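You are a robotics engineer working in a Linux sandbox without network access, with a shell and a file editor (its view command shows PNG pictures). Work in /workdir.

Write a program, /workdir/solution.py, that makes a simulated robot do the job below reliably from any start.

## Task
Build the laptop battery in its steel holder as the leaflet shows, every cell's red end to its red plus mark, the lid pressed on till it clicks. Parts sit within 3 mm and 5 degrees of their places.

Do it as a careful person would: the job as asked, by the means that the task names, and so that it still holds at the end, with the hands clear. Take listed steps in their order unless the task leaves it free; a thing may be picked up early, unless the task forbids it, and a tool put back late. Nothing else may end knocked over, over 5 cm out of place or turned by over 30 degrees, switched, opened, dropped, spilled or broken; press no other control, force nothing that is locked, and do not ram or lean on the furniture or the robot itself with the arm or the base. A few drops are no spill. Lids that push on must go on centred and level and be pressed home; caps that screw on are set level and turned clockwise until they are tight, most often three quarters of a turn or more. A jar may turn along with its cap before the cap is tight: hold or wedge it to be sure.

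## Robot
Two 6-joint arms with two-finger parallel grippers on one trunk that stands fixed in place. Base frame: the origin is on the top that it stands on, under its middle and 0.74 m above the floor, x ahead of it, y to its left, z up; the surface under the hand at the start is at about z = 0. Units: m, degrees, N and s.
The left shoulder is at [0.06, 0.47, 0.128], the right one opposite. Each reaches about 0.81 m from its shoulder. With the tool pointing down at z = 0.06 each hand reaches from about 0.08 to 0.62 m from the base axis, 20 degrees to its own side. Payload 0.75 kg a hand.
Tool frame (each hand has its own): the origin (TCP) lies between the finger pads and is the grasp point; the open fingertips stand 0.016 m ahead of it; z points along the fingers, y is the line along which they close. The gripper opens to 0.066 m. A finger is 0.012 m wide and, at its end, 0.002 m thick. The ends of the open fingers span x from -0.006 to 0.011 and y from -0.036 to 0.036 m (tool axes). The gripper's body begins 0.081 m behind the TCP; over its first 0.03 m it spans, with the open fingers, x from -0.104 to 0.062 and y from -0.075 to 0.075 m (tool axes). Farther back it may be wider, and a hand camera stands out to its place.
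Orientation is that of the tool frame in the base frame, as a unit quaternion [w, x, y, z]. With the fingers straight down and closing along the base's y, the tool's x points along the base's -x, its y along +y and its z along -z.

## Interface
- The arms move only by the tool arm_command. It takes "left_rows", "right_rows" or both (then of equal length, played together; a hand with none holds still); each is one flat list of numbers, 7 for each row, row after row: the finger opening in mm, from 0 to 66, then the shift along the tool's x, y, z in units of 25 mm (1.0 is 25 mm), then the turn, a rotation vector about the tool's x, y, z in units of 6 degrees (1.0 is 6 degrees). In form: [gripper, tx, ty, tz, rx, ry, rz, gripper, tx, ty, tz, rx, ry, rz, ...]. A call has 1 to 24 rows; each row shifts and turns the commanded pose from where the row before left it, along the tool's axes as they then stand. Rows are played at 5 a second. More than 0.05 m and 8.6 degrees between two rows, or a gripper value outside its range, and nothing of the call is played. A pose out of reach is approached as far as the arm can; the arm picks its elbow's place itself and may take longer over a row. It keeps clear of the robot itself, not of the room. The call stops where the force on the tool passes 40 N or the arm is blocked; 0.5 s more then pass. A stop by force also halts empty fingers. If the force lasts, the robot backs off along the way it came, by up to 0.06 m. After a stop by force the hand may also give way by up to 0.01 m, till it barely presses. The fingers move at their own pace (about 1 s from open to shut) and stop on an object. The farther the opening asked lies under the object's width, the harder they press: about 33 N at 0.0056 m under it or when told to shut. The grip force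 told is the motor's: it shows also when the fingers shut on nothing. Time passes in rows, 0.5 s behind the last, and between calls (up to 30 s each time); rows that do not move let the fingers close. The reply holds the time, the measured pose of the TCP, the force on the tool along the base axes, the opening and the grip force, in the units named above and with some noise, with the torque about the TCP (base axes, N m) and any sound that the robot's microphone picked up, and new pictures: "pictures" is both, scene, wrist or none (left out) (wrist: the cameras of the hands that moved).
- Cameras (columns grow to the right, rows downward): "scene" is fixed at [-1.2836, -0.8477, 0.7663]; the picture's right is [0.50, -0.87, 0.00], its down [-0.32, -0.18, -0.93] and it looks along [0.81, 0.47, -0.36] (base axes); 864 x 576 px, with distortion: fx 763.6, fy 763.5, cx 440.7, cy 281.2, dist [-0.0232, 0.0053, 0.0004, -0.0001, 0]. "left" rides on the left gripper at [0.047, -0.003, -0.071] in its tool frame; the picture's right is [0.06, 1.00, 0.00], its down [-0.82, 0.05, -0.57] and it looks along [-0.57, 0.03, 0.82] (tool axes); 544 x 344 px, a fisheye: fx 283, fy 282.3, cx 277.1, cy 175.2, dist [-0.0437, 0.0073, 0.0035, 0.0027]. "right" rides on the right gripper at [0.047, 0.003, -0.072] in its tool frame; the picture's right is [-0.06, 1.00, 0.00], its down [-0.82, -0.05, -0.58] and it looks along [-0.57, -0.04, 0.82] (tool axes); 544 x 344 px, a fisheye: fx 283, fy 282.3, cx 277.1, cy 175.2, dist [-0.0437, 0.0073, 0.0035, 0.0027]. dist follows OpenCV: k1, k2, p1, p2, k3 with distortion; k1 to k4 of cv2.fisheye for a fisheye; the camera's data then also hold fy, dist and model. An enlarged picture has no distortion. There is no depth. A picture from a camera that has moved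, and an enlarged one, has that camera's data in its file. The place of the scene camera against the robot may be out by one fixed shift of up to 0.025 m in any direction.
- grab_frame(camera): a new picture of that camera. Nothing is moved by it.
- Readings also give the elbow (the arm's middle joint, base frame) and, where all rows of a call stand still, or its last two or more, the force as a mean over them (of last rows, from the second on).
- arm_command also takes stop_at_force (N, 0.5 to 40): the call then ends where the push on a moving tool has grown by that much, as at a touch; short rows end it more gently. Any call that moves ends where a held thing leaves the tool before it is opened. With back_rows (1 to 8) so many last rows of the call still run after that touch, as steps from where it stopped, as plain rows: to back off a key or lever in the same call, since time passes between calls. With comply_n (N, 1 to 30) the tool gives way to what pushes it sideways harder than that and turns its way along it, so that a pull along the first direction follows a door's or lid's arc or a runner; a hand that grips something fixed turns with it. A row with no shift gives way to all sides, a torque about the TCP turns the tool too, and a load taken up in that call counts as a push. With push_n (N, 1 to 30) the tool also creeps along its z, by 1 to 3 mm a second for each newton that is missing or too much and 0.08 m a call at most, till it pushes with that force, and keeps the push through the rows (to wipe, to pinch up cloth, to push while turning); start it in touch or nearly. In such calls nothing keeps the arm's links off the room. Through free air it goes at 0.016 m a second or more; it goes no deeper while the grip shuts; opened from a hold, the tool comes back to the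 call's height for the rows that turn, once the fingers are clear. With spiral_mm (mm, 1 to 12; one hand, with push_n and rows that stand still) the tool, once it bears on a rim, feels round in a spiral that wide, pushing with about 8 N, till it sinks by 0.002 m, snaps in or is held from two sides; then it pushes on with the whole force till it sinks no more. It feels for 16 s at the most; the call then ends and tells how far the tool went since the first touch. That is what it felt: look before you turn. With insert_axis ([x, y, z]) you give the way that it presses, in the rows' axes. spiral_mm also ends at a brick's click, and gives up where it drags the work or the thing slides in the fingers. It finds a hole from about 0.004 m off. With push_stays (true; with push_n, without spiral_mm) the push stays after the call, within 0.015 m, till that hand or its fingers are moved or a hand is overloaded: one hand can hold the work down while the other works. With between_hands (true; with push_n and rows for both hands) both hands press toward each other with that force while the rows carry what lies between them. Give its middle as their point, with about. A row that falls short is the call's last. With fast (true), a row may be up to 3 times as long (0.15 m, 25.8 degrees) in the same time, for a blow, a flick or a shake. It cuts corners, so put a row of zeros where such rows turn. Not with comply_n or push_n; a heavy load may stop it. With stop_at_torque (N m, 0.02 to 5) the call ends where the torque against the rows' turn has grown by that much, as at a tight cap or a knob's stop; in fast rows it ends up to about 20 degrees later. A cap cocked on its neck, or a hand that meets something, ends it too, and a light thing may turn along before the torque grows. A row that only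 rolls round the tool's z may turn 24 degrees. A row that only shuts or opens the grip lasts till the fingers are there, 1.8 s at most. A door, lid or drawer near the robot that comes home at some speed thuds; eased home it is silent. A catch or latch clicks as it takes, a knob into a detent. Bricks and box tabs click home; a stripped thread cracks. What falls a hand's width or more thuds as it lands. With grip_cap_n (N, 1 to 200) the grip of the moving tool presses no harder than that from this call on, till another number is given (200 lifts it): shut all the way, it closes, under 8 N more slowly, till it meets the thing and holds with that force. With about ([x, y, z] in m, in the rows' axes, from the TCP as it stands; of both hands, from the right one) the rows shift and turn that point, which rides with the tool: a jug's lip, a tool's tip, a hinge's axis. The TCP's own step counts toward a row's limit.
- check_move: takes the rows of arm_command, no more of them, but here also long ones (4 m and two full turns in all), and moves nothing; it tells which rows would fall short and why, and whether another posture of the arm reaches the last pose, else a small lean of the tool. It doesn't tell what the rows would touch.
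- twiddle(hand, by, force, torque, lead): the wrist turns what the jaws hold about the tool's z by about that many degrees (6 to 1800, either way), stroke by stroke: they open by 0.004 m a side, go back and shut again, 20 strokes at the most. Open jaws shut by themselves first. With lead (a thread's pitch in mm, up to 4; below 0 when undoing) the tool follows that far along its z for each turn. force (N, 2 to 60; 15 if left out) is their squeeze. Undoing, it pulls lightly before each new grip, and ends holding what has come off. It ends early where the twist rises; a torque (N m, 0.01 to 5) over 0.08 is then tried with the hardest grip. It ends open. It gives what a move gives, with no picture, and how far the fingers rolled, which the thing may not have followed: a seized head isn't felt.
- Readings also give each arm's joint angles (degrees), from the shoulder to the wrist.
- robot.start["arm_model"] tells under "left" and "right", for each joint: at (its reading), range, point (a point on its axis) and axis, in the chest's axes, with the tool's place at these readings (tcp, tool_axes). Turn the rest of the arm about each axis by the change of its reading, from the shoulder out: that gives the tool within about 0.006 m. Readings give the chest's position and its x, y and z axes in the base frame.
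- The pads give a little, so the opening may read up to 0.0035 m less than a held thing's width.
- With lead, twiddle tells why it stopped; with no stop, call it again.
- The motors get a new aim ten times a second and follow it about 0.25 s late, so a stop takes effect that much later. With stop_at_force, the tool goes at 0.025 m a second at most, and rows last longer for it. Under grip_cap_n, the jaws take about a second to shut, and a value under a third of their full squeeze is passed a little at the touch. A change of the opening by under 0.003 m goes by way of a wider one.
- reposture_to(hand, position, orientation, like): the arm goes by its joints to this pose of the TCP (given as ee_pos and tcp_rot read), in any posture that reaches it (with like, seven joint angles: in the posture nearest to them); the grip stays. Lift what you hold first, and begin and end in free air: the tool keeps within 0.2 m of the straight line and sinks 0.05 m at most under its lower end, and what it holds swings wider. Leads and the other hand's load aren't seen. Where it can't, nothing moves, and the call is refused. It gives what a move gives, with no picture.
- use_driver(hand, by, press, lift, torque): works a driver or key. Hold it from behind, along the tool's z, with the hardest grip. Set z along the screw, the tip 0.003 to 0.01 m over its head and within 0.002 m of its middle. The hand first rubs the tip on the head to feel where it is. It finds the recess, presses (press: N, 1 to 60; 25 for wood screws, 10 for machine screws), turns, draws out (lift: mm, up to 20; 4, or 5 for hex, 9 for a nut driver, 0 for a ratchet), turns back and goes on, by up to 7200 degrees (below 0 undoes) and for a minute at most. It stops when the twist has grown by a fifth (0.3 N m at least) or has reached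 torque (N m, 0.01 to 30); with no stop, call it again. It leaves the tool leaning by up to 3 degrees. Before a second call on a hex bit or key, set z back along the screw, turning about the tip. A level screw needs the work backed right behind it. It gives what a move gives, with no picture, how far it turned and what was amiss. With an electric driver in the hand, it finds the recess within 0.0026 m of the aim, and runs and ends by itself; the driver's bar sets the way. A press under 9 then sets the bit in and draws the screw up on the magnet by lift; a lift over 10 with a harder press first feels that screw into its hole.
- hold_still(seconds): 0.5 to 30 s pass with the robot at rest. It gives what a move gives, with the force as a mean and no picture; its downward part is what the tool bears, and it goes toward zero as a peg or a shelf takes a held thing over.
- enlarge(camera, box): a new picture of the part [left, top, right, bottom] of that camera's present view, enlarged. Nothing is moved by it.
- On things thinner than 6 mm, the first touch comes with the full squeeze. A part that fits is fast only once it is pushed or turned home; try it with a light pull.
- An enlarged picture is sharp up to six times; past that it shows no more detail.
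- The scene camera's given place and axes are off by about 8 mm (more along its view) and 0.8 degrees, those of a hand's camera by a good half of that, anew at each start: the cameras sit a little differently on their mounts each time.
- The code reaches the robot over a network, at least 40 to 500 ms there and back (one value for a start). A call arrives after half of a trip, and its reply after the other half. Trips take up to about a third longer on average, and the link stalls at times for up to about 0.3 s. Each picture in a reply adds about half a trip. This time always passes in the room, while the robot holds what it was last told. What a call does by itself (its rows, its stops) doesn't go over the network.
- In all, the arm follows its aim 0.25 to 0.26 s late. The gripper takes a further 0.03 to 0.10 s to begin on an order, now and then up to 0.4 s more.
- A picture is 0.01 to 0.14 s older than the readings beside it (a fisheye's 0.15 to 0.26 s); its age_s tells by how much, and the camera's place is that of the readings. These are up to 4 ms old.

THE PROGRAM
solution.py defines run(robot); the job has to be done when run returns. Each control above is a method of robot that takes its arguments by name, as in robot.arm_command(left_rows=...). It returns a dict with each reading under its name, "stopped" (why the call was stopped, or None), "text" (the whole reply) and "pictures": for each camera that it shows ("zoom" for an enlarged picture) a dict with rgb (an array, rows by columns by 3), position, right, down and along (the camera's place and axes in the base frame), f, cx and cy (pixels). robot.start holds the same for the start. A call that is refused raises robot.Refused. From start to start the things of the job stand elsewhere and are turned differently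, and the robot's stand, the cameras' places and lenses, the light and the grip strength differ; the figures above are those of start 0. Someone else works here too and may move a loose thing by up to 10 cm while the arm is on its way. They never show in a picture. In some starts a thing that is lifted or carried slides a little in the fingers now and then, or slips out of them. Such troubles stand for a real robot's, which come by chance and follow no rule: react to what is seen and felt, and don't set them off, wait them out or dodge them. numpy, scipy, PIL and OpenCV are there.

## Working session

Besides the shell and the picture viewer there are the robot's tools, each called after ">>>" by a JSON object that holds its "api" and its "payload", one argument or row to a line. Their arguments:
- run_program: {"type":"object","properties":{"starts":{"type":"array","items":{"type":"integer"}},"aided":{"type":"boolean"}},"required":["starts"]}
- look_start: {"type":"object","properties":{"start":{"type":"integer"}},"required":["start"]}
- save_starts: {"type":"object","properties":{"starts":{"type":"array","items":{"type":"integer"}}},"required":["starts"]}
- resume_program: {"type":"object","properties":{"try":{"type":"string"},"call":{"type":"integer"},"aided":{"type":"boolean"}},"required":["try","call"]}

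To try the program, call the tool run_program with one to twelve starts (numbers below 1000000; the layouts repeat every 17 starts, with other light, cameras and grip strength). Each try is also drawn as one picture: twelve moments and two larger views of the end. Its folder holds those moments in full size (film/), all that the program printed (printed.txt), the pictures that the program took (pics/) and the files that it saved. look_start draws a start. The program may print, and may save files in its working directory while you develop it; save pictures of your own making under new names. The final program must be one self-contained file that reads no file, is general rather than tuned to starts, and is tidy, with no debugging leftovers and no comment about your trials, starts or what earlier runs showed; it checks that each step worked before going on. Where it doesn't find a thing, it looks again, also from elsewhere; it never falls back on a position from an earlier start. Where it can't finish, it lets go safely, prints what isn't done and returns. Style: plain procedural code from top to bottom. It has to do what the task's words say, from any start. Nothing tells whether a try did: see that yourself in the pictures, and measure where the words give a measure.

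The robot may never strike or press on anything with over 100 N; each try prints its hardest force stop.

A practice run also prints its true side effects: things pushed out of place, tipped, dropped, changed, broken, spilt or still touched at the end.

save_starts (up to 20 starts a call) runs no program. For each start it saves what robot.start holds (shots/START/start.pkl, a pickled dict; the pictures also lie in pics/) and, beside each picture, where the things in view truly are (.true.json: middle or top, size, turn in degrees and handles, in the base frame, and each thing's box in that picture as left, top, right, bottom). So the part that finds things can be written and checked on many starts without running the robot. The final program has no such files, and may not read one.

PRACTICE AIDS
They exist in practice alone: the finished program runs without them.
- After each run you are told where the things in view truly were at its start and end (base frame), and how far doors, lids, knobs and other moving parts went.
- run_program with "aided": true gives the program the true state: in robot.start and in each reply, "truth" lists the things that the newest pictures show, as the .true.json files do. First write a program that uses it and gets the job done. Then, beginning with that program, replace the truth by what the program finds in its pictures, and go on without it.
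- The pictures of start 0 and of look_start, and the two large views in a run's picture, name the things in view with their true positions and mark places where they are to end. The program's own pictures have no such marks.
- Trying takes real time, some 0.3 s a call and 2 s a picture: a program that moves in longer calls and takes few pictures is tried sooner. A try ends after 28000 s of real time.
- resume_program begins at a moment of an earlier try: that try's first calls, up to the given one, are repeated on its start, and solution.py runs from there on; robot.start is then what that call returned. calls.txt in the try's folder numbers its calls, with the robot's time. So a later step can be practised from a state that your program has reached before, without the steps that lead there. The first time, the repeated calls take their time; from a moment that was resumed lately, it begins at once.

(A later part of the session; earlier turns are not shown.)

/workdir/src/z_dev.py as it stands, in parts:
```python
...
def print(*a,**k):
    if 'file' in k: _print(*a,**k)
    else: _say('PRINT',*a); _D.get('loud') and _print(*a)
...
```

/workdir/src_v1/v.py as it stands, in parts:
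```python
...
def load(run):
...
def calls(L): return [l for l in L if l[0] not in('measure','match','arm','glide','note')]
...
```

```bash
cd /workdir/src && cat v.py tr.py gl.py mk.py e1.py rp.py; ls ../runs/018_start13 ; cat ../runs/018_start13/printed.txt | head -20
```

```text
import os; os.environ['OMP_NUM_THREADS']=os.environ['OPENBLAS_NUM_THREADS']='1'
from main import *
import main, pickle, sys, glob
np.set_printoptions(precision=2,suppress=True,linewidth=200)
def rundir(run):
    a,b=run.split(':'); return f'/workdir/runs/{int(a):03d}_start{b}'
def load(run):
    out=[]
    with open(rundir(run)+'/log.pkl','rb') as f:
        while True:
            try: out.append(pickle.load(f))
            except (EOFError,pickle.UnpicklingError): break
    files=sorted((os.path.basename(f) for f in glob.glob(rundir(run)+'/pics/*.png')),key=lambda f:int(f.split('_')[0]))
    mine=[p['file'] for t,k,r in calls(out)[1:] for p in r.get('pictures',{}).values()]
    FILES[run]={}
    for cam in ('left','right','zoom','scene'):
        m=[f for f in mine if cam in f]; g=[f for f in files if cam in f]
        FILES[run].update(zip(m,g[len(g)-len(m):]))
    return out
FILES={}
def calls(L): return [l for l in L if l[0] not in('measure','match','arm','glide','note')]
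def fill(run,view):
    for p in view['pictures']: p['rgb']=cv2.imread(rundir(run)+'/pics/'+FILES[run][p['file']])[...,::-1].copy()
    return view
def sheet(ims,cols,out='m1.png',scale=1):
    w=max(i.shape[1] for i in ims); rows=[]
    for k in range(0,len(ims),cols):
        g=ims[k:k+cols]; W=np.zeros((max(i.shape[0] for i in g),w*cols,3),np.uint8)
        for j,i in enumerate(g): W[:i.shape[0],j*w:j*w+i.shape[1]]=i
        rows.append(W)
    W=np.vstack(rows)
    if scale!=1: W=cv2.resize(W,None,fx=scale,fy=scale,interpolation=cv2.INTER_AREA if scale<1 else cv2.INTER_CUBIC)
    cv2.imwrite('/workdir/pics/'+out,W[...,::-1])
def bright(rgb,label):
    im=np.ascontiguousarray((255*(rgb/255)**.65).astype(np.uint8)); cv2.putText(im,label,(3,14),0,.5,(255,255,0),1,cv2.LINE_AA); return im
def overlay(im,p,view,things,names):
    lens=inv(view['camera']); others=view['others']+[(lens@things[n],SHAPES[kind(n)]) for n in things if n not in names]
    b=outline(p,lens,[(things[n],SHAPES[kind(n)]) for n in names],others)
    if len(b['points'])<2: return
    find_edges(b,4); ok=(b['clear']>.2)&(norm(b['edges']-b['pixels'],axis=1)<1.6)
    for q,o in zip(b['pixels'],ok): cv2.circle(im,tuple(np.round(q*16).astype(int)),12,(0,255,0) if o else (255,0,255),-1,cv2.LINE_AA,4)
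def images(run,ns,L=None):
    L=L or load(run); ims=[]
    for n in ns:
        for f in sorted(f for f in FILES[run] if f.startswith(f'{n:03d}_')):
            im=bright(cv2.imread(rundir(run)+'/pics/'+FILES[run][f])[...,::-1],f'{run} {n}'); done=set()
            for t,k,r in L[::-1]:
                if t=='measure':
                    for p in k['view']['pictures']:
                        if p['file']==os.path.basename(f) and not set(k['names'])<=done:
                            if not done: things=k['after']
                            fill(run,k['view']); overlay(im,p,k['view'],things,[m for m in k['names'] if m not in done and m in things]); done|=set(k['names'])
            ims.append(im)
    return ims
if __name__=='__main__':
    ims=[]
    for a in sys.argv[1:]:
        if ':' in a: run=a; L=load(run)
        elif '-' in a: ims+=images(run,range(int(a.split('-')[0]),int(a.split('-')[1])+1),L)
        else: ims+=images(run,[int(a)],L)
    ims.sort(key=lambda i:i.shape[0]); sheet(ims,min(3,len(ims)))
from v import *
L=load(sys.argv[1]); C=calls(L); arms={k['side']:k for t,k,r in L if t=='arm'}
for n in range(int(sys.argv[2]),int(sys.argv[3])+1):
    t,k,r=C[n]
    if t=='arm_command':
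        s='left' if 'left_rows' in k else 'right'; a=arms[s]; a['reply']=r; H=hand_pose(a); rows=np.reshape(k[s+'_rows'],(-1,7))
        print(n,s[0],r['time_s'],len(rows),(rows[:,1:4].sum(0)*25).round(1),'->',H[:3,3].round(1),Rotation.from_matrix(H[:3,:3]).as_euler('ZYX',degrees=True).round(1),'F',reading(a,'contact_force'),'g',round(1000*r[s+'_opening'],1))
    if len(sys.argv)>4 and r.get('pictures'): print('    ',[((1000*np.array(x['centre'])).round().tolist(),x['yaw'],x['tilt']) for x in r.get('truth',[]) if sys.argv[4] in x['name']])
from v import *
run=sys.argv[1]; L=load(run); C=calls(L); want=[int(a) for a in sys.argv[2:]]
for t,k,r in L:
    if t=='glide' and (any(k['n0']<=w<=k['n'] for w in want) if want else abs(k['goal'][1,3])<130):
        a=k['arm']; rows=[]
        for n in range(k['n0'],k['n']+1):
            if C[n][0]=='arm_command': a['reply']=C[n][2]; e=to_twist(inv(k['goal'])@hand_pose(a)); rows.append([e[2],e[0],e[1],reading(a,'contact_force')[2]])
        print(k['n'],a['held'])
        for nm,v in zip('hxyF',np.array(rows).T): print(' ',nm,' '.join('%4.1f'%x for x in v))
# usage: mk.py RUN CALL exp.py  -> dev solution with the state at that call embedded as ARMS, THINGS
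from v import *
import base64, subprocess
L=load(sys.argv[1]); n=int(sys.argv[2]); arms={}; things={}; c=-1; job=None
for t,k,r in L:
    if t=='arm': arms[k['side']]=k
    elif t=='glide': arms[k['arm']['side']]=k['arm']
    elif t=='measure': things=k['after']
    elif t=='note': job=k
    elif t!='match':
        c+=1
        if c>n: break
def plain(x):
    if isinstance(x,np.ndarray): return 'np.array(%r)'%x.tolist()
    if isinstance(x,dict): return '{'+','.join('%r:%s'%(k,plain(v)) for k,v in x.items() if k!='reply')+'}'
    if isinstance(x,list): return '['+','.join(map(plain,x))+']'
    if isinstance(x,np.generic): return repr(x.item())
    return repr(x)
open('_state.py','w').write('\nARMS=%s\nTHINGS=%s\nJOB=%s\n'%(plain(arms),plain(things),plain(job))+'''
def _arms(robot):
    for a in ARMS.values(): a.update(robot=robot,reply=robot.start); _put(('arm',a,None))
    return ARMS
def _truth(arm,name):
    return [((1000*np.array(x['centre'])).round().tolist(),x['yaw'],x['tilt']) for x in arm['reply'].get('truth',[]) if name in x['name']]
''')
subprocess.run(['./build.sh','z_dev.py','_state.py']+sys.argv[3:])
def _run(robot):
    arm=_arms(robot)['right']; things=THINGS; arm['opening']=0; arm['held']='shell'
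    H0=hand_pose(arm); arm['grasp']=inv(H0)@things['shell']
    def show(tag):
        view=look(arm); things['shell']=view['hand']@arm['grasp']
        s=measure(view,things,['shell'],(4,.5,2,1,15,2),(5,0,0,0,14,0)); arm['grasp']=inv(view['hand'])@things['shell']
        print(tag,view['hand'][:3,3].round(1),'%.2f'%s,to_twist(arm['grasp']@pose(yaw=180)).round(1),moved(things['shell'],[(107,27.6,12),(107,-27.6,12)]).round(0).tolist())
    for p in((-8,-255,16),(-8,-215,18),(-8,-215,70),(60,-215,70),(60,-235,70),(60,-250,70),(60,-265,70),(60,-265,45),(60,-265,90),(60,-215,70),(160,-220,70),(154,20,60)):
        go(arm,pose(*p,90),stride=25 if p[2]>20 else 5); show(p)
# replay recorded measures with the current code
from v import *
run=sys.argv[1]; L=load(run); ims=[]; show=[int(a) for a in sys.argv[3:]]
for t,k,r in L:
    if t=='measure' and kind(k['names'][0]) in sys.argv[2].split(',') and (not show or k['n'] in show):
        view=fill(run,k['view']); th=dict(k['things']); s=measure(view,th,k['names'],k['doubt'],*k['spans']); n0=k['names'][0]
        print(k['n'],n0,'%.2f -> %.2f'%(r,s),to_twist(inv(k['things'][n0])@th[n0]).round(1),'z=%.1f'%th[n0][2,3])
        if show:
            p=view['pictures'][-1]; im=bright(p['rgb'],'%d %.2f'%(k['n'],s)); overlay(im,p,view,th,k['names']); ims.append(im)
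if ims: sheet(ims,3)
calls.txt
dev.txt
film
film.png
log.pkl
pics
printed.txt
solution.py
```

```bash
cd /workdir/src && python3 v.py 18:13 145 150 207 260 400 458
```

```text
(no output)
```

View /workdir/pics/m1.png

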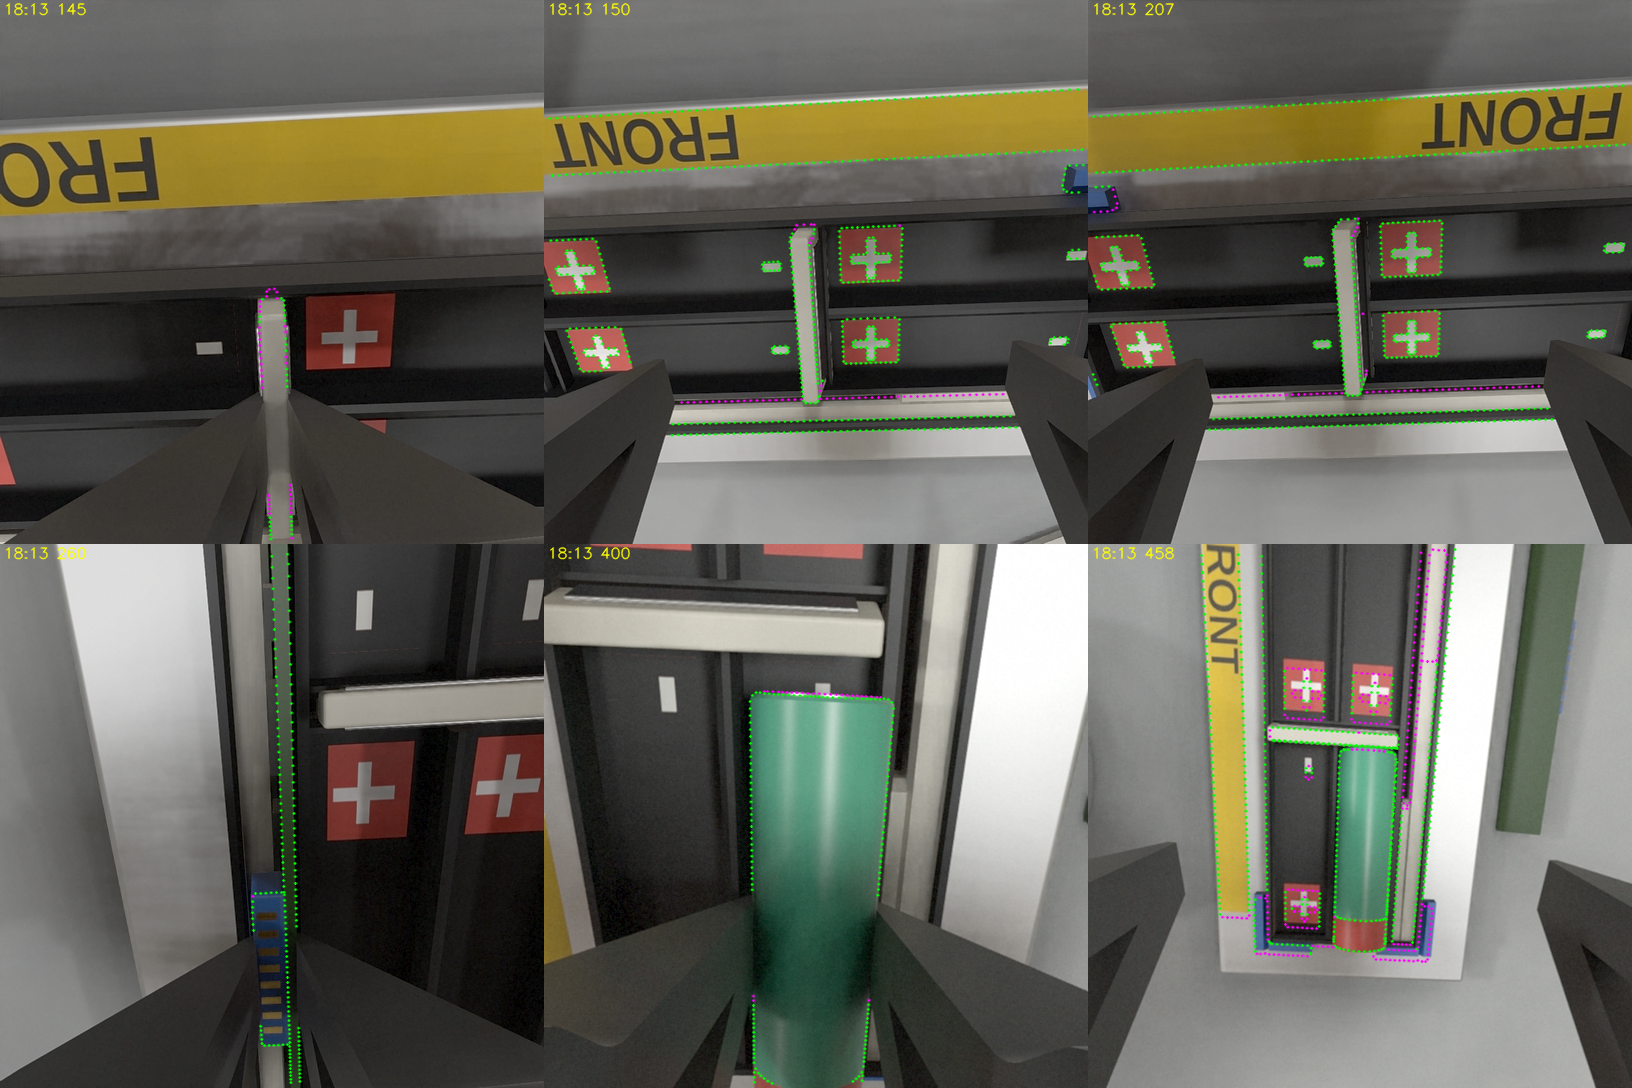

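```bash
cd /workdir/src && python3 tr.py 18:13 140 150 plate; python3 tr.py 18:13 197 207 plate; python3 - <<'E'
from v import *
L=load('18:13'); C=calls(L)
last=None
for n,(t,k,r) in enumerate(C):
    T=[(x['name'],(1000*np.array(x['centre'])).round(1).tolist(),x['yaw'],x['tilt']) for x in r.get('truth',[]) if 'plate' in x['name'] or 'shell' in x['name']]
    if T and T!=last: print(n,T); last=T
print(C[150][2]['truth'][0])
E
```

```text
140 r 217.7 2 [-0.2  0.8  1.5] -> [155.6  53.1  25.2] [-12.   -1.1  -0.4] F [-0.8 -4.6  3.4] g 2.8
141 r 218.9 2 [-0.2  0.6  1.5] -> [155.6  54.3  25.3] [-12.   -1.1  -0.3] F [-0.1 -6.1  4. ] g 2.8
142 r 220.0 2 [-0.3 -0.1  1.5] -> [155.7  54.4  25.3] [-12.   -1.1  -0.3] F [-1.2 -6.3  3.9] g 2.8
143 r 221.0 2 [-0.3 -0.1  1.5] -> [155.7  54.6  25.3] [-12.   -1.1  -0.3] F [-0.4 -4.9  7.7] g 2.8
144 r 222.1 2 [0. 0. 0.] -> [155.8  54.7  25.3] [-12.   -1.1  -0.2] F [ 0.3 -3.8  9.2] g 2.8
     [([151.0, 56.0, 23.0], -102.0, 2), ([195.0, -256.0, 14.0], -86.0, 0)]
     [([151.0, 56.0, 23.0], -102.0, 2), ([195.0, -256.0, 14.0], -86.0, 0)]
146 r 224.3 4 [0. 0. 0.] -> [157.4  56.8  22.6] [-12.   -1.3   0.5] F [0.9 1.5 2.2] g 29.6
147 r 226.8 9 [  0.9   6.3 -38.9] -> [157.4  58.3  50.8] [-12.1  -1.5  -1. ] F [-0.6 -2.6 -1.8] g 29.6
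148 r 228.7 4 [0. 0. 0.] -> [157.3  58.1  51.3] [-12.1  -1.4  -1.1] F [-1.2 -2.  -0.7] g 65.6
149 r 229.8 2 [0. 0. 0.] -> [157.5  58.3  51.6] [-12.1  -1.4  -1.1] F [-0.8 -2.1 -1. ] g 65.6
     [([151.0, 54.0, 23.0], -102.0, 9), ([195.0, -256.0, 14.0], -86.0, 0)]
     [([151.0, 54.0, 23.0], -102.0, 9), ([195.0, -256.0, 14.0], -86.0, 0)]
197 r 291.2 2 [-0.2  0.   1.5] -> [140.4 -16.1  24.6] [-12.6  -0.    0.7] F [ 0.4 -2.1  4.1] g 2.8
198 r 292.3 2 [-0.2 -0.   1.5] -> [140.4 -16.1  24.5] [-12.6  -0.    0.7] F [-0.5 -2.2  5.9] g 2.8
199 r 293.3 2 [-0.2 -0.   1.5] -> [140.6 -16.1  24.5] [-12.6  -0.    0.7] F [ 1.  -3.4  7.6] g 2.8
200 r 294.4 2 [0. 0. 0.] -> [140.6 -16.   24.4] [-12.6  -0.    0.7] F [-0.1 -2.9  8.9] g 2.8
     [([151.0, 55.0, 22.0], -102.0, 9), ([136.0, -14.0, 22.0], -102.0, 0)]
     [([151.0, 55.0, 22.0], -102.0, 9), ([136.0, -14.0, 22.0], -102.0, 0)]
202 r 296.6 4 [0. 0. 0.] -> [141.2 -13.3  22.7] [-12.7  -0.1   1.3] F [0.5 2.2 5.7] g 29.2
203 r 299.2 9 [  2.    6.8 -38.8] -> [141.2 -15.   43.7] [-12.6  -0.3  -1.4] F [ 0.  -0.5 -2.1] g 29.6
204 r 300.5 3 [ 0.2 -0.2 -7. ] -> [141.1 -14.9  50.5] [-12.5  -0.3  -1.4] F [ 0.6  0.2 -0.7] g 29.6
205 r 302.4 4 [0. 0. 0.] -> [142.  -13.7  53.5] [-12.4  -0.5  -0.8] F [ 0.6  1.2 -0.9] g 65.6
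206 r 303.4 2 [0. 0. 0.] -> [142.  -13.5  53.7] [-12.4  -0.5  -0.7] F [ 0.3  1.9 -1.2] g 65.6
     [([150.0, 54.0, 22.0], -102.0, 9), ([135.0, -16.0, 23.0], -102.0, 8)]
     [([150.0, 54.0, 22.0], -102.0, 9), ([135.0, -16.0, 23.0], -102.0, 8)]
0 [('lower battery shell', [-9.0, -232.0, 6.0], -80.0, 0), ('contact plate', [192.0, -215.0, 14.0], -86.0, 0), ('contact plate', [195.0, -255.0, 14.0], -86.0, 0)]
65 [('lower battery shell', [-8.0, -232.0, 6.0], -80.0, 0), ('contact plate', [192.0, -215.0, 14.0], -86.0, 0), ('contact plate', [195.0, -255.0, 14.0], -86.0, 0)]
66 [('lower battery shell', [-8.0, -233.0, 28.0], -80.0, 1), ('contact plate', [192.0, -215.0, 14.0], -86.0, 0), ('contact plate', [195.0, -255.0, 14.0], -86.0, 0)]
67 [('lower battery shell', [148.0, 18.0, 66.0], -102.0, 1), ('contact plate', [192.0, -215.0, 14.0], -86.0, 0), ('contact plate', [195.0, -255.0, 14.0], -86.0, 0)]
69 [('lower battery shell', [149.0, 23.0, 48.0], -102.0, 1), ('contact plate', [192.0, -215.0, 14.0], -86.0, 0), ('contact plate', [195.0, -255.0, 14.0], -86.0, 0)]
70 [('lower battery shell', [149.0, 23.0, 47.0], -102.0, 1), ('contact plate', [192.0, -215.0, 14.0], -86.0, 0), ('contact plate', [195.0, -255.0, 14.0], -86.0, 0)]
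71 [('lower battery shell', [149.0, 20.0, 41.0], -102.0, 1), ('contact plate', [192.0, -215.0, 14.0], -86.0, 0), ('contact plate', [195.0, -255.0, 14.0], -86.0, 0)]
72 [('lower battery shell', [149.0, 19.0, 39.0], -102.0, 1), ('contact plate', [192.0, -215.0, 14.0], -86.0, 0), ('contact plate', [195.0, -255.0, 14.0], -86.0, 0)]
73 [('lower battery shell', [148.0, 17.0, 36.0], -102.0, 1), ('contact plate', [192.0, -215.0, 14.0], -86.0, 0), ('contact plate', [195.0, -255.0, 14.0], -86.0, 0)]
74 [('lower battery shell', [148.0, 18.0, 35.0], -102.0, 1), ('contact plate', [192.0, -215.0, 14.0], -86.0, 0), ('contact plate', [195.0, -255.0, 14.0], -86.0, 0)]
77 [('lower battery shell', [148.0, 17.0, 33.0], -102.0, 1), ('contact plate', [192.0, -215.0, 14.0], -86.0, 0), ('contact plate', [195.0, -255.0, 14.0], -86.0, 0)]
78 [('lower battery shell', [148.0, 18.0, 32.0], -102.0, 1), ('contact plate', [192.0, -215.0, 14.0], -86.0, 0), ('contact plate', [195.0, -255.0, 14.0], -86.0, 0)]
81 [('lower battery shell', [148.0, 18.0, 29.0], -102.0, 1), ('contact plate', [192.0, -215.0, 14.0], -86.0, 0), ('contact plate', [195.0, -255.0, 14.0], -86.0, 0)]
82 [('lower battery shell', [148.0, 18.0, 28.0], -102.0, 1), ('contact plate', [192.0, -215.0, 14.0], -86.0, 0), ('contact plate', [195.0, -255.0, 14.0], -86.0, 0)]
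83 [('lower battery shell', [148.0, 18.0, 27.0], -102.0, 1), ('contact plate', [192.0, -215.0, 14.0], -86.0, 0), ('contact plate', [195.0, -255.0, 14.0], -86.0, 0)]
84 [('lower battery shell', [148.0, 18.0, 25.0], -102.0, 1), ('contact plate', [192.0, -215.0, 14.0], -86.0, 0), ('contact plate', [195.0, -255.0, 14.0], -86.0, 0)]
85 [('lower battery shell', [148.0, 18.0, 24.0], -102.0, 1), ('contact plate', [192.0, -215.0, 14.0], -86.0, 0), ('contact plate', [195.0, -255.0, 14.0], -86.0, 0)]
86 [('lower battery shell', [149.0, 18.0, 23.0], -102.0, 1), ('contact plate', [192.0, -215.0, 14.0], -86.0, 0), ('contact plate', [195.0, -255.0, 14.0], -86.0, 0)]
87 [('lower battery shell', [149.0, 18.0, 21.0], -102.0, 1), ('contact plate', [192.0, -215.0, 14.0], -86.0, 0), ('contact plate', [195.0, -255.0, 14.0], -86.0, 0)]
88 [('lower battery shell', [149.0, 18.0, 20.0], -102.0, 1), ('contact plate', [192.0, -215.0, 14.0], -86.0, 0), ('contact plate', [195.0, -255.0, 14.0], -86.0, 0)]
89 [('lower battery shell', [149.0, 18.0, 18.0], -102.0, 0), ('contact plate', [192.0, -215.0, 14.0], -86.0, 0), ('contact plate', [195.0, -255.0, 14.0], -86.0, 0)]
92 [('lower battery shell', [149.0, 19.0, 18.0], -102.0, 0), ('contact plate', [192.0, -215.0, 14.0], -86.0, 0), ('contact plate', [195.0, -255.0, 14.0], -86.0, 0)]
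118 [('lower battery shell', [149.0, 19.0, 18.0], -102.0, 0), ('contact plate', [192.0, -215.0, 14.0], -86.0, 1), ('contact plate', [195.0, -255.0, 14.0], -86.0, 0)]
119 [('lower battery shell', [149.0, 19.0, 18.0], -102.0, 0), ('contact plate', [192.0, -215.0, 36.0], -86.0, 1), ('contact plate', [195.0, -256.0, 14.0], -86.0, 0)]
120 [('lower battery shell', [149.0, 19.0, 18.0], -102.0, 0), ('contact plate', [158.0, 59.0, 71.0], -102.0, 2), ('contact plate', [195.0, -256.0, 14.0], -86.0, 0)]
122 [('lower battery shell', [149.0, 19.0, 18.0], -102.0, 0), ('contact plate', [153.0, 58.0, 51.0], -102.0, 1), ('contact plate', [195.0, -256.0, 14.0], -86.0, 0)]
125 [('lower battery shell', [149.0, 19.0, 18.0], -102.0, 0), ('contact plate', [152.0, 57.0, 46.0], -102.0, 1), ('contact plate', [195.0, -256.0, 14.0], -86.0, 0)]
126 [('lower battery shell', [149.0, 19.0, 18.0], -102.0, 0), ('contact plate', [151.0, 57.0, 43.0], -102.0, 1), ('contact plate', [195.0, -256.0, 14.0], -86.0, 0)]
127 [('lower battery shell', [149.0, 19.0, 18.0], -102.0, 0), ('contact plate', [151.0, 56.0, 42.0], -102.0, 1), ('contact plate', [195.0, -256.0, 14.0], -86.0, 0)]
129 [('lower battery shell', [149.0, 19.0, 18.0], -102.0, 0), ('contact plate', [152.0, 56.0, 37.0], -102.0, 2), ('contact plate', [195.0, -256.0, 14.0], -86.0, 0)]
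130 [('lower battery shell', [149.0, 19.0, 18.0], -102.0, 0), ('contact plate', [152.0, 56.0, 35.0], -102.0, 2), ('contact plate', [195.0, -256.0, 14.0], -86.0, 0)]
132 [('lower battery shell', [149.0, 19.0, 18.0], -102.0, 0), ('contact plate', [152.0, 56.0, 34.0], -102.0, 2), ('contact plate', [195.0, -256.0, 14.0], -86.0, 0)]
133 [('lower battery shell', [149.0, 19.0, 18.0], -102.0, 0), ('contact plate', [152.0, 56.0, 32.0], -102.0, 2), ('contact plate', [195.0, -256.0, 14.0], -86.0, 0)]
134 [('lower battery shell', [149.0, 19.0, 18.0], -102.0, 0), ('contact plate', [151.0, 56.0, 31.0], -102.0, 2), ('contact plate', [195.0, -256.0, 14.0], -86.0, 0)]
136 [('lower battery shell', [149.0, 19.0, 18.0], -102.0, 0), ('contact plate', [151.0, 56.0, 30.0], -101.0, 2), ('contact plate', [195.0, -256.0, 14.0], -86.0, 0)]
137 [('lower battery shell', [149.0, 19.0, 18.0], -102.0, 0), ('contact plate', [151.0, 55.0, 27.0], -101.0, 2), ('contact plate', [195.0, -256.0, 14.0], -86.0, 0)]
138 [('lower battery shell', [149.0, 18.0, 18.0], -102.0, 0), ('contact plate', [151.0, 54.0, 25.0], -102.0, 2), ('contact plate', [195.0, -256.0, 14.0], -86.0, 0)]
139 [('lower battery shell', [149.0, 18.0, 18.0], -102.0, 0), ('contact plate', [151.0, 55.0, 23.0], -102.0, 2), ('contact plate', [195.0, -256.0, 14.0], -86.0, 0)]
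141 [('lower battery shell', [149.0, 20.0, 18.0], -102.0, 0), ('contact plate', [151.0, 56.0, 23.0], -102.0, 2), ('contact plate', [195.0, -256.0, 14.0], -86.0, 0)]
146 [('lower battery shell', [149.0, 20.0, 18.0], -102.0, 0), ('contact plate', [151.0, 55.0, 23.0], -102.0, 6), ('contact plate', [195.0, -256.0, 14.0], -86.0, 0)]
147 [('lower battery shell', [149.0, 19.0, 18.0], -102.0, 0), ('contact plate', [151.0, 54.0, 23.0], -102.0, 9), ('contact plate', [195.0, -256.0, 14.0], -86.0, 0)]
173 [('lower battery shell', [149.0, 19.0, 18.0], -102.0, 0), ('contact plate', [151.0, 54.0, 23.0], -102.0, 9), ('contact plate', [195.0, -257.0, 13.0], -86.0, 2)]
174 [('lower battery shell', [149.0, 19.0, 18.0], -102.0, 0), ('contact plate', [151.0, 54.0, 23.0], -102.0, 9), ('contact plate', [195.0, -257.0, 35.0], -86.0, 1)]
175 [('lower battery shell', [149.0, 19.0, 18.0], -102.0, 0), ('contact plate', [151.0, 54.0, 23.0], -102.0, 9), ('contact plate', [142.0, -16.0, 71.0], -102.0, 2)]
177 [('lower battery shell', [149.0, 19.0, 18.0], -102.0, 0), ('contact plate', [151.0, 54.0, 23.0], -102.0, 9), ('contact plate', [139.0, -10.0, 54.0], -102.0, 1)]
180 [('lower battery shell', [149.0, 19.0, 18.0], -102.0, 0), ('contact plate', [151.0, 54.0, 23.0], -102.0, 9), ('contact plate', [137.0, -13.0, 49.0], -102.0, 1)]
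181 [('lower battery shell', [149.0, 19.0, 18.0], -102.0, 0), ('contact plate', [151.0, 54.0, 23.0], -102.0, 9), ('contact plate', [136.0, -12.0, 47.0], -102.0, 1)]
182 [('lower battery shell', [149.0, 19.0, 18.0], -102.0, 0), ('contact plate', [151.0, 54.0, 23.0], -102.0, 9), ('contact plate', [136.0, -13.0, 45.0], -102.0, 0)]
183 [('lower battery shell', [149.0, 19.0, 18.0], -102.0, 0), ('contact plate', [151.0, 54.0, 23.0], -102.0, 9), ('contact plate', [136.0, -14.0, 43.0], -102.0, 0)]
184 [('lower battery shell', [149.0, 19.0, 18.0], -102.0, 0), ('contact plate', [151.0, 54.0, 23.0], -102.0, 9), ('contact plate', [136.0, -14.0, 42.0], -102.0, 1)]
185 [('lower battery shell', [149.0, 19.0, 18.0], -102.0, 0), ('contact plate', [151.0, 54.0, 23.0], -102.0, 9), ('contact plate', [135.0, -14.0, 40.0], -102.0, 0)]
186 [('lower battery shell', [149.0, 19.0, 18.0], -102.0, 0), ('contact plate', [151.0, 54.0, 23.0], -102.0, 9), ('contact plate', [135.0, -14.0, 38.0], -102.0, 0)]
187 [('lower battery shell', [149.0, 19.0, 18.0], -102.0, 0), ('contact plate', [151.0, 54.0, 23.0], -102.0, 9), ('contact plate', [135.0, -14.0, 36.0], -102.0, 0)]
188 [('lower battery shell', [149.0, 19.0, 18.0], -102.0, 0), ('contact plate', [151.0, 54.0, 23.0], -102.0, 9), ('contact plate', [136.0, -14.0, 34.0], -102.0, 1)]
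189 [('lower battery shell', [149.0, 19.0, 18.0], -102.0, 0), ('contact plate', [151.0, 54.0, 23.0], -102.0, 9), ('contact plate', [136.0, -14.0, 33.0], -102.0, 1)]
190 [('lower battery shell', [149.0, 19.0, 18.0], -102.0, 0), ('contact plate', [151.0, 54.0, 23.0], -102.0, 9), ('contact plate', [136.0, -14.0, 32.0], -102.0, 1)]
191 [('lower battery shell', [149.0, 19.0, 18.0], -102.0, 0), ('contact plate', [151.0, 54.0, 23.0], -102.0, 9), ('contact plate', [136.0, -15.0, 29.0], -102.0, 1)]
192 [('lower battery shell', [149.0, 19.0, 18.0], -102.0, 0), ('contact plate', [151.0, 54.0, 22.0], -102.0, 9), ('contact plate', [136.0, -14.0, 28.0], -102.0, 1)]
193 [('lower battery shell', [149.0, 19.0, 18.0], -102.0, 0), ('contact plate', [151.0, 55.0, 22.0], -102.0, 9), ('contact plate', [136.0, -14.0, 27.0], -102.0, 1)]
194 [('lower battery shell', [149.0, 20.0, 18.0], -102.0, 0), ('contact plate', [151.0, 55.0, 22.0], -102.0, 9), ('contact plate', [135.0, -14.0, 26.0], -102.0, 1)]
195 [('lower battery shell', [149.0, 20.0, 18.0], -102.0, 0), ('contact plate', [151.0, 55.0, 22.0], -102.0, 9), ('contact plate', [135.0, -14.0, 24.0], -102.0, 1)]
196 [('lower battery shell', [149.0, 20.0, 18.0], -102.0, 0), ('contact plate', [151.0, 55.0, 22.0], -102.0, 9), ('contact plate', [135.0, -14.0, 23.0], -102.0, 1)]
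198 [('lower battery shell', [149.0, 20.0, 18.0], -102.0, 0), ('contact plate', [151.0, 55.0, 22.0], -102.0, 9), ('contact plate', [135.0, -14.0, 22.0], -102.0, 1)]
199 [('lower battery shell', [149.0, 20.0, 18.0], -102.0, 0), ('contact plate', [151.0, 55.0, 22.0], -102.0, 9), ('contact plate', [136.0, -14.0, 22.0], -102.0, 0)]
202 [('lower battery shell', [148.0, 19.0, 18.0], -102.0, 0), ('contact plate', [150.0, 54.0, 22.0], -102.0, 10), ('contact plate', [135.0, -16.0, 22.0], -102.0, 9)]
203 [('lower battery shell', [148.0, 19.0, 18.0], -102.0, 0), ('contact plate', [150.0, 54.0, 22.0], -102.0, 9), ('contact plate', [135.0, -16.0, 23.0], -102.0, 8)]
248 [('lower battery shell', [148.0, 19.0, 18.0], -102.0, 0), ('contact plate', [150.0, 54.0, 22.0], -102.0, 9), ('contact plate', [135.0, -16.0, 22.0], -102.0, 8)]
251 [('lower battery shell', [148.0, 19.0, 18.0], -102.0, 0), ('contact plate', [150.0, 54.0, 22.0], -102.0, 9), ('contact plate', [135.0, -16.0, 22.0], -102.0, 9)]
281 [('lower battery shell', [149.0, 19.0, 18.0], -102.0, 0), ('contact plate', [150.0, 54.0, 22.0], -102.0, 9), ('contact plate', [136.0, -16.0, 22.0], -102.0, 9)]
282 [('lower battery shell', [149.0, 19.0, 18.0], -102.0, 0), ('contact plate', [151.0, 54.0, 22.0], -102.0, 9), ('contact plate', [136.0, -16.0, 22.0], -102.0, 9)]
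283 [('lower battery shell', [149.0, 18.0, 18.0], -102.0, 0), ('contact plate', [151.0, 54.0, 22.0], -102.0, 9), ('contact plate', [136.0, -16.0, 22.0], -102.0, 9)]
284 [('lower battery shell', [149.0, 18.0, 18.0], -102.0, 0), ('contact plate', [151.0, 54.0, 22.0], -102.0, 9), ('contact plate', [135.0, -16.0, 22.0], -102.0, 9)]
299 [('lower battery shell', [149.0, 18.0, 18.0], -102.0, 0), ('contact plate', [151.0, 55.0, 23.0], -102.0, 0), ('contact plate', [135.0, -16.0, 22.0], -102.0, 9)]
317 [('lower battery shell', [149.0, 18.0, 18.0], -102.0, 0), ('contact plate', [151.0, 55.0, 23.0], -102.0, 0), ('contact plate', [136.0, -16.0, 22.0], -102.0, 9)]
326 [('lower battery shell', [149.0, 18.0, 18.0], -102.0, 0), ('contact plate', [151.0, 55.0, 22.0], -102.0, 0), ('contact plate', [136.0, -16.0, 22.0], -102.0, 9)]
327 [('lower battery shell', [149.0, 18.0, 18.0], -102.0, 0), ('contact plate', [151.0, 55.0, 23.0], -102.0, 0), ('contact plate', [136.0, -16.0, 22.0], -102.0, 9)]
332 [('lower battery shell', [150.0, 19.0, 21.0], -103.0, 3), ('contact plate', [152.0, 54.0, 26.0], -103.0, 10), ('contact plate', [136.0, -16.0, 25.0], -103.0, 11)]
333 [('lower battery shell', [150.0, 18.0, 21.0], -103.0, 2), ('contact plate', [152.0, 54.0, 26.0], -103.0, 10), ('contact plate', [136.0, -16.0, 25.0], -103.0, 11)]
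334 [('lower battery shell', [150.0, 18.0, 21.0], -103.0, 2), ('contact plate', [153.0, 53.0, 27.0], -103.0, 11), ('contact plate', [136.0, -16.0, 25.0], -103.0, 11)]
389 [('lower battery shell', [150.0, 18.0, 21.0], -103.0, 2), ('contact plate', [153.0, 53.0, 27.0], -103.0, 11), ('contact plate', [136.0, -16.0, 24.0], -103.0, 10)]
390 [('lower battery shell', [150.0, 18.0, 21.0], -103.0, 2), ('contact plate', [153.0, 53.0, 27.0], -103.0, 11), ('contact plate', [136.0, -16.0, 24.0], -103.0, 9)]
391 [('lower battery shell', [150.0, 18.0, 21.0], -103.0, 2), ('contact plate', [153.0, 53.0, 27.0], -103.0, 11), ('contact plate', [136.0, -16.0, 24.0], -103.0, 10)]
392 [('lower battery shell', [148.0, 18.0, 18.0], -102.0, 0), ('contact plate', [150.0, 54.0, 22.0], -102.0, 9), ('contact plate', [135.0, -16.0, 22.0], -102.0, 9)]
394 [('lower battery shell', [148.0, 18.0, 18.0], -102.0, 0), ('contact plate', [150.0, 54.0, 23.0], -102.0, 9), ('contact plate', [135.0, -16.0, 22.0], -102.0, 9)]
395 [('lower battery shell', [148.0, 18.0, 18.0], -102.0, 0), ('contact plate', [150.0, 54.0, 22.0], -102.0, 9), ('contact plate', [135.0, -16.0, 22.0], -102.0, 9)]
401 [('lower battery shell', [148.0, 19.0, 18.0], -102.0, 0), ('contact plate', [150.0, 54.0, 22.0], -102.0, 9), ('contact plate', [135.0, -16.0, 22.0], -102.0, 9)]
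419 [('lower battery shell', [148.0, 18.0, 18.0], -102.0, 0), ('contact plate', [150.0, 54.0, 22.0], -102.0, 9), ('contact plate', [135.0, -16.0, 22.0], -102.0, 9)]
435 [('lower battery shell', [148.0, 18.0, 18.0], -102.0, 0), ('contact plate', [150.0, 54.0, 22.0], -102.0, 10), ('contact plate', [135.0, -16.0, 22.0], -102.0, 6)]
437 [('lower battery shell', [148.0, 18.0, 18.0], -102.0, 0), ('contact plate', [150.0, 54.0, 22.0], -102.0, 9), ('contact plate', [135.0, -16.0, 22.0], -102.0, 9)]
447 [('lower battery shell', [148.0, 18.0, 18.0], -102.0, 0), ('contact plate', [150.0, 54.0, 22.0], -102.0, 10), ('contact plate', [135.0, -16.0, 22.0], -102.0, 9)]
452 [('lower battery shell', [148.0, 19.0, 18.0], -102.0, 0), ('contact plate', [150.0, 54.0, 22.0], -102.0, 9), ('contact plate', [135.0, -16.0, 22.0], -102.0, 9)]
503 [('lower battery shell', [148.0, 18.0, 18.0], -102.0, 0), ('contact plate', [150.0, 54.0, 22.0], -102.0, 9), ('contact plate', [135.0, -16.0, 22.0], -102.0, 8)]
506 [('lower battery shell', [148.0, 18.0, 18.0], -102.0, 0), ('contact plate', [150.0, 54.0, 22.0], -102.0, 9), ('contact plate', [135.0, -16.0, 22.0], -102.0, 9)]
507 [('lower battery shell', [148.0, 18.0, 18.0], -102.0, 0), ('contact plate', [150.0, 54.0, 22.0], -102.0, 10), ('contact plate', [135.0, -16.0, 22.0], -102.0, 9)]
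511 [('lower battery shell', [148.0, 18.0, 18.0], -102.0, 0), ('contact plate', [150.0, 54.0, 22.0], -102.0, 9), ('contact plate', [135.0, -16.0, 22.0], -102.0, 9)]
528 [('lower battery shell', [148.0, 18.0, 18.0], -102.0, 0), ('contact plate', [150.0, 54.0, 22.0], -102.0, 9), ('contact plate', [135.0, -16.0, 22.0], -103.0, 10)]
532 [('lower battery shell', [148.0, 18.0, 18.0], -102.0, 0), ('contact plate', [150.0, 54.0, 22.0], -102.0, 10), ('contact plate', [135.0, -16.0, 22.0], -103.0, 10)]
533 [('lower battery shell', [148.0, 18.0, 18.0], -102.0, 0), ('contact plate', [150.0, 54.0, 22.0], -102.0, 10), ('contact plate', [135.0, -16.0, 22.0], -102.0, 9)]
534 [('lower battery shell', [148.0, 18.0, 18.0], -102.0, 0), ('contact plate', [150.0, 54.0, 22.0], -102.0, 10), ('contact plate', [135.0, -16.0, 22.0], -102.0, 8)]
539 [('lower battery shell', [148.0, 18.0, 18.0], -102.0, 0), ('contact plate', [150.0, 54.0, 22.0], -102.0, 9), ('contact plate', [135.0, -17.0, 26.0], -102.0, 12)]
555 [('lower battery shell', [148.0, 18.0, 18.0], -102.0, 0), ('contact plate', [150.0, 54.0, 22.0], -102.0, 9), ('contact plate', [136.0, -15.0, 22.0], -102.0, 0)]
556 [('lower battery shell', [148.0, 18.0, 18.0], -102.0, 0), ('contact plate', [150.0, 54.0, 22.0], -102.0, 9), ('contact plate', [136.0, -15.0, 23.0], -102.0, 0)]
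559 [('lower battery shell', [148.0, 18.0, 18.0], -102.0, 0), ('contact plate', [150.0, 54.0, 22.0], -102.0, 9), ('contact plate', [136.0, -16.0, 22.0], -102.0, 9)]
560 [('lower battery shell', [148.0, 18.0, 18.0], -102.0, 0), ('contact plate', [150.0, 54.0, 22.0], -102.0, 9), ('contact plate', [136.0, -17.0, 22.0], -102.0, 9)]
562 [('lower battery shell', [148.0, 18.0, 18.0], -102.0, 0), ('contact plate', [150.0, 54.0, 22.0], -102.0, 9), ('contact plate', [136.0, -16.0, 22.0], -102.0, 9)]
563 [('lower battery shell', [148.0, 18.0, 18.0], -102.0, 0), ('contact plate', [150.0, 54.0, 22.0], -102.0, 10), ('contact plate', [136.0, -17.0, 22.0], -102.0, 10)]
566 [('lower battery shell', [148.0, 18.0, 18.0], -102.0, 0), ('contact plate', [150.0, 54.0, 22.0], -102.0, 9), ('contact plate', [136.0, -16.0, 22.0], -102.0, 9)]
568 [('lower battery shell', [148.0, 18.0, 18.0], -102.0, 0), ('contact plate', [150.0, 55.0, 23.0], -102.0, 0), ('contact plate', [136.0, -16.0, 22.0], -102.0, 9)]
617 [('lower battery shell', [148.0, 18.0, 18.0], -102.0, 0), ('contact plate', [150.0, 55.0, 22.0], -102.0, 0), ('contact plate', [136.0, -16.0, 22.0], -102.0, 9)]
619 [('lower battery shell', [148.0, 18.0, 18.0], -102.0, 0), ('contact plate', [150.0, 55.0, 23.0], -102.0, 0), ('contact plate', [136.0, -16.0, 22.0], -102.0, 9)]
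620 [('lower battery shell', [148.0, 18.0, 18.0], -102.0, 0), ('contact plate', [150.0, 55.0, 23.0], -102.0, 0), ('contact plate', [136.0, -17.0, 22.0], -102.0, 10)]
622 [('lower battery shell', [148.0, 18.0, 18.0], -102.0, 0), ('contact plate', [150.0, 55.0, 22.0], -102.0, 0), ('contact plate', [136.0, -17.0, 22.0], -102.0, 10)]
624 [('lower battery shell', [148.0, 18.0, 18.0], -102.0, 0), ('contact plate', [151.0, 55.0, 22.0], -102.0, 0), ('contact plate', [136.0, -17.0, 22.0], -102.0, 10)]
625 [('lower battery shell', [149.0, 18.0, 18.0], -102.0, 0), ('contact plate', [151.0, 55.0, 22.0], -102.0, 0), ('contact plate', [136.0, -17.0, 22.0], -102.0, 10)]
628 [('lower battery shell', [149.0, 19.0, 18.0], -102.0, 0), ('contact plate', [152.0, 56.0, 23.0], -102.0, 0), ('contact plate', [137.0, -16.0, 22.0], -102.0, 8)]
673 [('lower battery shell', [149.0, 19.0, 18.0], -102.0, 0), ('contact plate', [152.0, 56.0, 22.0], -102.0, 0), ('contact plate', [137.0, -16.0, 22.0], -102.0, 8)]
674 [('lower battery shell', [149.0, 19.0, 18.0], -102.0, 0), ('contact plate', [152.0, 55.0, 22.0], -102.0, 0), ('contact plate', [137.0, -16.0, 22.0], -102.0, 8)]
684 [('lower battery shell', [148.0, 19.0, 18.0], -102.0, 0), ('contact plate', [152.0, 55.0, 23.0], -102.0, 0), ('contact plate', [136.0, -15.0, 23.0], -102.0, 0)]
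707 [('lower battery shell', [148.0, 19.0, 18.0], -102.0, 0), ('contact plate', [152.0, 55.0, 22.0], -102.0, 0), ('contact plate', [136.0, -15.0, 22.0], -102.0, 0)]
708 [('lower battery shell', [148.0, 19.0, 18.0], -102.0, 0), ('contact plate', [151.0, 55.0, 22.0], -102.0, 0), ('contact plate', [136.0, -15.0, 22.0], -102.0, 0)]
736 [('lower battery shell', [148.0, 19.0, 18.0], -102.0, 0), ('contact plate', [151.0, 55.0, 23.0], -102.0, 0), ('contact plate', [136.0, -15.0, 23.0], -102.0, 0)]
737 [('lower battery shell', [148.0, 19.0, 18.0], -102.0, 0), ('contact plate', [151.0, 55.0, 23.0], -102.0, 0), ('contact plate', [136.0, -15.0, 22.0], -102.0, 0)]
738 [('lower battery shell', [148.0, 19.0, 18.0], -102.0, 0), ('contact plate', [151.0, 55.0, 22.0], -102.0, 0), ('contact plate', [136.0, -15.0, 22.0], -102.0, 0)]
742 [('lower battery shell', [148.0, 19.0, 18.0], -102.0, 0), ('contact plate', [151.0, 55.0, 23.0], -102.0, 0), ('contact plate', [136.0, -15.0, 23.0], -102.0, 0)]
791 [('lower battery shell', [148.0, 19.0, 18.0], -102.0, 0), ('contact plate', [151.0, 55.0, 22.0], -102.0, 0), ('contact plate', [136.0, -15.0, 22.0], -102.0, 0)]
795 [('lower battery shell', [148.0, 18.0, 18.0], -102.0, 0), ('contact plate', [151.0, 55.0, 22.0], -102.0, 0), ('contact plate', [136.0, -15.0, 22.0], -102.0, 0)]
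798 [('lower battery shell', [148.0, 18.0, 18.0], -102.0, 0), ('contact plate', [151.0, 55.0, 23.0], -102.0, 0), ('contact plate', [136.0, -16.0, 23.0], -102.0, 7)]
821 [('lower battery shell', [148.0, 18.0, 18.0], -102.0, 0), ('contact plate', [151.0, 55.0, 22.0], -102.0, 0), ('contact plate', [136.0, -16.0, 22.0], -102.0, 7)]
826 [('lower battery shell', [148.0, 20.0, 18.0], -102.0, 0), ('contact plate', [151.0, 56.0, 23.0], -102.0, 0), ('contact plate', [136.0, -15.0, 23.0], -102.0, 7)]
847 [('lower battery shell', [148.0, 20.0, 18.0], -102.0, 0), ('contact plate', [151.0, 56.0, 22.0], -102.0, 0), ('contact plate', [136.0, -15.0, 22.0], -102.0, 7)]
848 [('lower battery shell', [148.0, 20.0, 18.0], -102.0, 0), ('contact plate', [151.0, 56.0, 23.0], -102.0, 0), ('contact plate', [136.0, -15.0, 23.0], -102.0, 7)]
849 [('lower battery shell', [148.0, 20.0, 18.0], -102.0, 0), ('contact plate', [151.0, 56.0, 22.0], -102.0, 0), ('contact plate', [136.0, -15.0, 22.0], -102.0, 7)]
850 [('lower battery shell', [148.0, 19.0, 18.0], -102.0, 0), ('contact plate', [151.0, 56.0, 22.0], -102.0, 0), ('contact plate', [136.0, -15.0, 22.0], -102.0, 7)]
851 [('lower battery shell', [148.0, 19.0, 18.0], -102.0, 0), ('contact plate', [151.0, 55.0, 22.0], -102.0, 0), ('contact plate', [136.0, -16.0, 22.0], -102.0, 7)]
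853 [('lower battery shell', [148.0, 19.0, 18.0], -102.0, 0), ('contact plate', [151.0, 55.0, 23.0], -102.0, 0), ('contact plate', [136.0, -16.0, 23.0], -102.0, 7)]
907 [('lower battery shell', [148.0, 19.0, 18.0], -102.0, 0), ('contact plate', [151.0, 55.0, 22.0], -102.0, 0), ('contact plate', [136.0, -16.0, 22.0], -102.0, 7)]
911 [('lower battery shell', [148.0, 18.0, 18.0], -102.0, 0), ('contact plate', [151.0, 55.0, 22.0], -102.0, 0), ('contact plate', [136.0, -16.0, 22.0], -102.0, 7)]
913 [('lower battery shell', [148.0, 18.0, 18.0], -102.0, 0), ('contact plate', [152.0, 54.0, 22.0], -102.0, 1), ('contact plate', [136.0, -16.0, 22.0], -102.0, 7)]
916 [('lower battery shell', [148.0, 18.0, 18.0], -102.0, 0), ('contact plate', [152.0, 55.0, 22.0], -102.0, 0), ('contact plate', [136.0, -16.0, 22.0], -102.0, 7)]
940 [('lower battery shell', [148.0, 18.0, 18.0], -102.0, 0), ('contact plate', [152.0, 54.0, 22.0], -102.0, 0), ('contact plate', [136.0, -16.0, 22.0], -102.0, 7)]
941 [('lower battery shell', [149.0, 18.0, 18.0], -102.0, 0), ('contact plate', [152.0, 54.0, 22.0], -102.0, 0), ('contact plate', [136.0, -16.0, 22.0], -102.0, 7)]
943 [('lower battery shell', [149.0, 19.0, 18.0], -102.0, 0), ('contact plate', [152.0, 55.0, 23.0], -102.0, 0), ('contact plate', [136.0, -15.0, 23.0], -102.0, 6)]
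964 [('lower battery shell', [149.0, 19.0, 18.0], -102.0, 0), ('contact plate', [152.0, 56.0, 23.0], -102.0, 0), ('contact plate', [136.0, -15.0, 23.0], -102.0, 7)]
965 [('lower battery shell', [149.0, 19.0, 18.0], -102.0, 0), ('contact plate', [152.0, 55.0, 22.0], -102.0, 0), ('contact plate', [136.0, -15.0, 22.0], -102.0, 7)]
967 [('lower battery shell', [149.0, 19.0, 18.0], -102.0, 0), ('contact plate', [152.0, 55.0, 22.0], -102.0, 0), ('contact plate', [136.0, -16.0, 22.0], -102.0, 7)]
970 [('lower battery shell', [149.0, 20.0, 18.0], -102.0, 0), ('contact plate', [152.0, 56.0, 23.0], -102.0, 0), ('contact plate', [137.0, -14.0, 23.0], -102.0, 0)]
1008 [('lower battery shell', [149.0, 19.0, 18.0], -102.0, 0), ('contact plate', [152.0, 56.0, 22.0], -102.0, 0), ('contact plate', [137.0, -14.0, 22.0], -102.0, 0)]
1013 [('lower battery shell', [149.0, 19.0, 18.0], -102.0, 0), ('contact plate', [152.0, 56.0, 22.0], -102.0, 0), ('contact plate', [136.0, -14.0, 22.0], -102.0, 0)]
1014 [('lower battery shell', [149.0, 19.0, 18.0], -102.0, 0), ('contact plate', [152.0, 55.0, 22.0], -102.0, 0), ('contact plate', [136.0, -15.0, 22.0], -102.0, 0)]
1018 [('lower battery shell', [149.0, 19.0, 18.0], -102.0, 0), ('contact plate', [152.0, 55.0, 23.0], -102.0, 0), ('contact plate', [136.0, -15.0, 23.0], -102.0, 0)]
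1034 [('lower battery shell', [149.0, 19.0, 18.0], -102.0, 0), ('contact plate', [152.0, 55.0, 22.0], -102.0, 0), ('contact plate', [136.0, -15.0, 22.0], -102.0, 0)]
1035 [('lower battery shell', [149.0, 19.0, 18.0], -102.0, 0), ('contact plate', [152.0, 55.0, 22.0], -102.0, 0), ('contact plate', [137.0, -15.0, 22.0], -102.0, 0)]
1045 [('lower battery shell', [149.0, 19.0, 18.0], -102.0, 0), ('contact plate', [152.0, 55.0, 23.0], -102.0, 0), ('contact plate', [137.0, -15.0, 23.0], -102.0, 0)]
1063 [('lower battery shell', [149.0, 19.0, 18.0], -102.0, 0), ('contact plate', [152.0, 55.0, 22.0], -102.0, 0), ('contact plate', [137.0, -15.0, 22.0], -102.0, 0)]
1068 [('lower battery shell', [149.0, 19.0, 18.0], -102.0, 0), ('contact plate', [152.0, 56.0, 22.0], -102.0, 0), ('contact plate', [137.0, -14.0, 22.0], -102.0, 0)]
1069 [('lower battery shell', [149.0, 20.0, 18.0], -102.0, 0), ('contact plate', [152.0, 56.0, 23.0], -102.0, 0), ('contact plate', [137.0, -14.0, 23.0], -102.0, 0)]
1071 [('lower battery shell', [149.0, 20.0, 18.0], -102.0, 0), ('contact plate', [152.0, 56.0, 22.0], -102.0, 0), ('contact plate', [137.0, -14.0, 22.0], -102.0, 0)]
{'name': 'steel battery holder', 'centre': [0.149, 0.019, 0.009], 'size': [0.25, 0.096, 0.018], 'yaw': -102.0, 'tilt': 0, 'foot_top_z': [0.0, 0.018]}
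```

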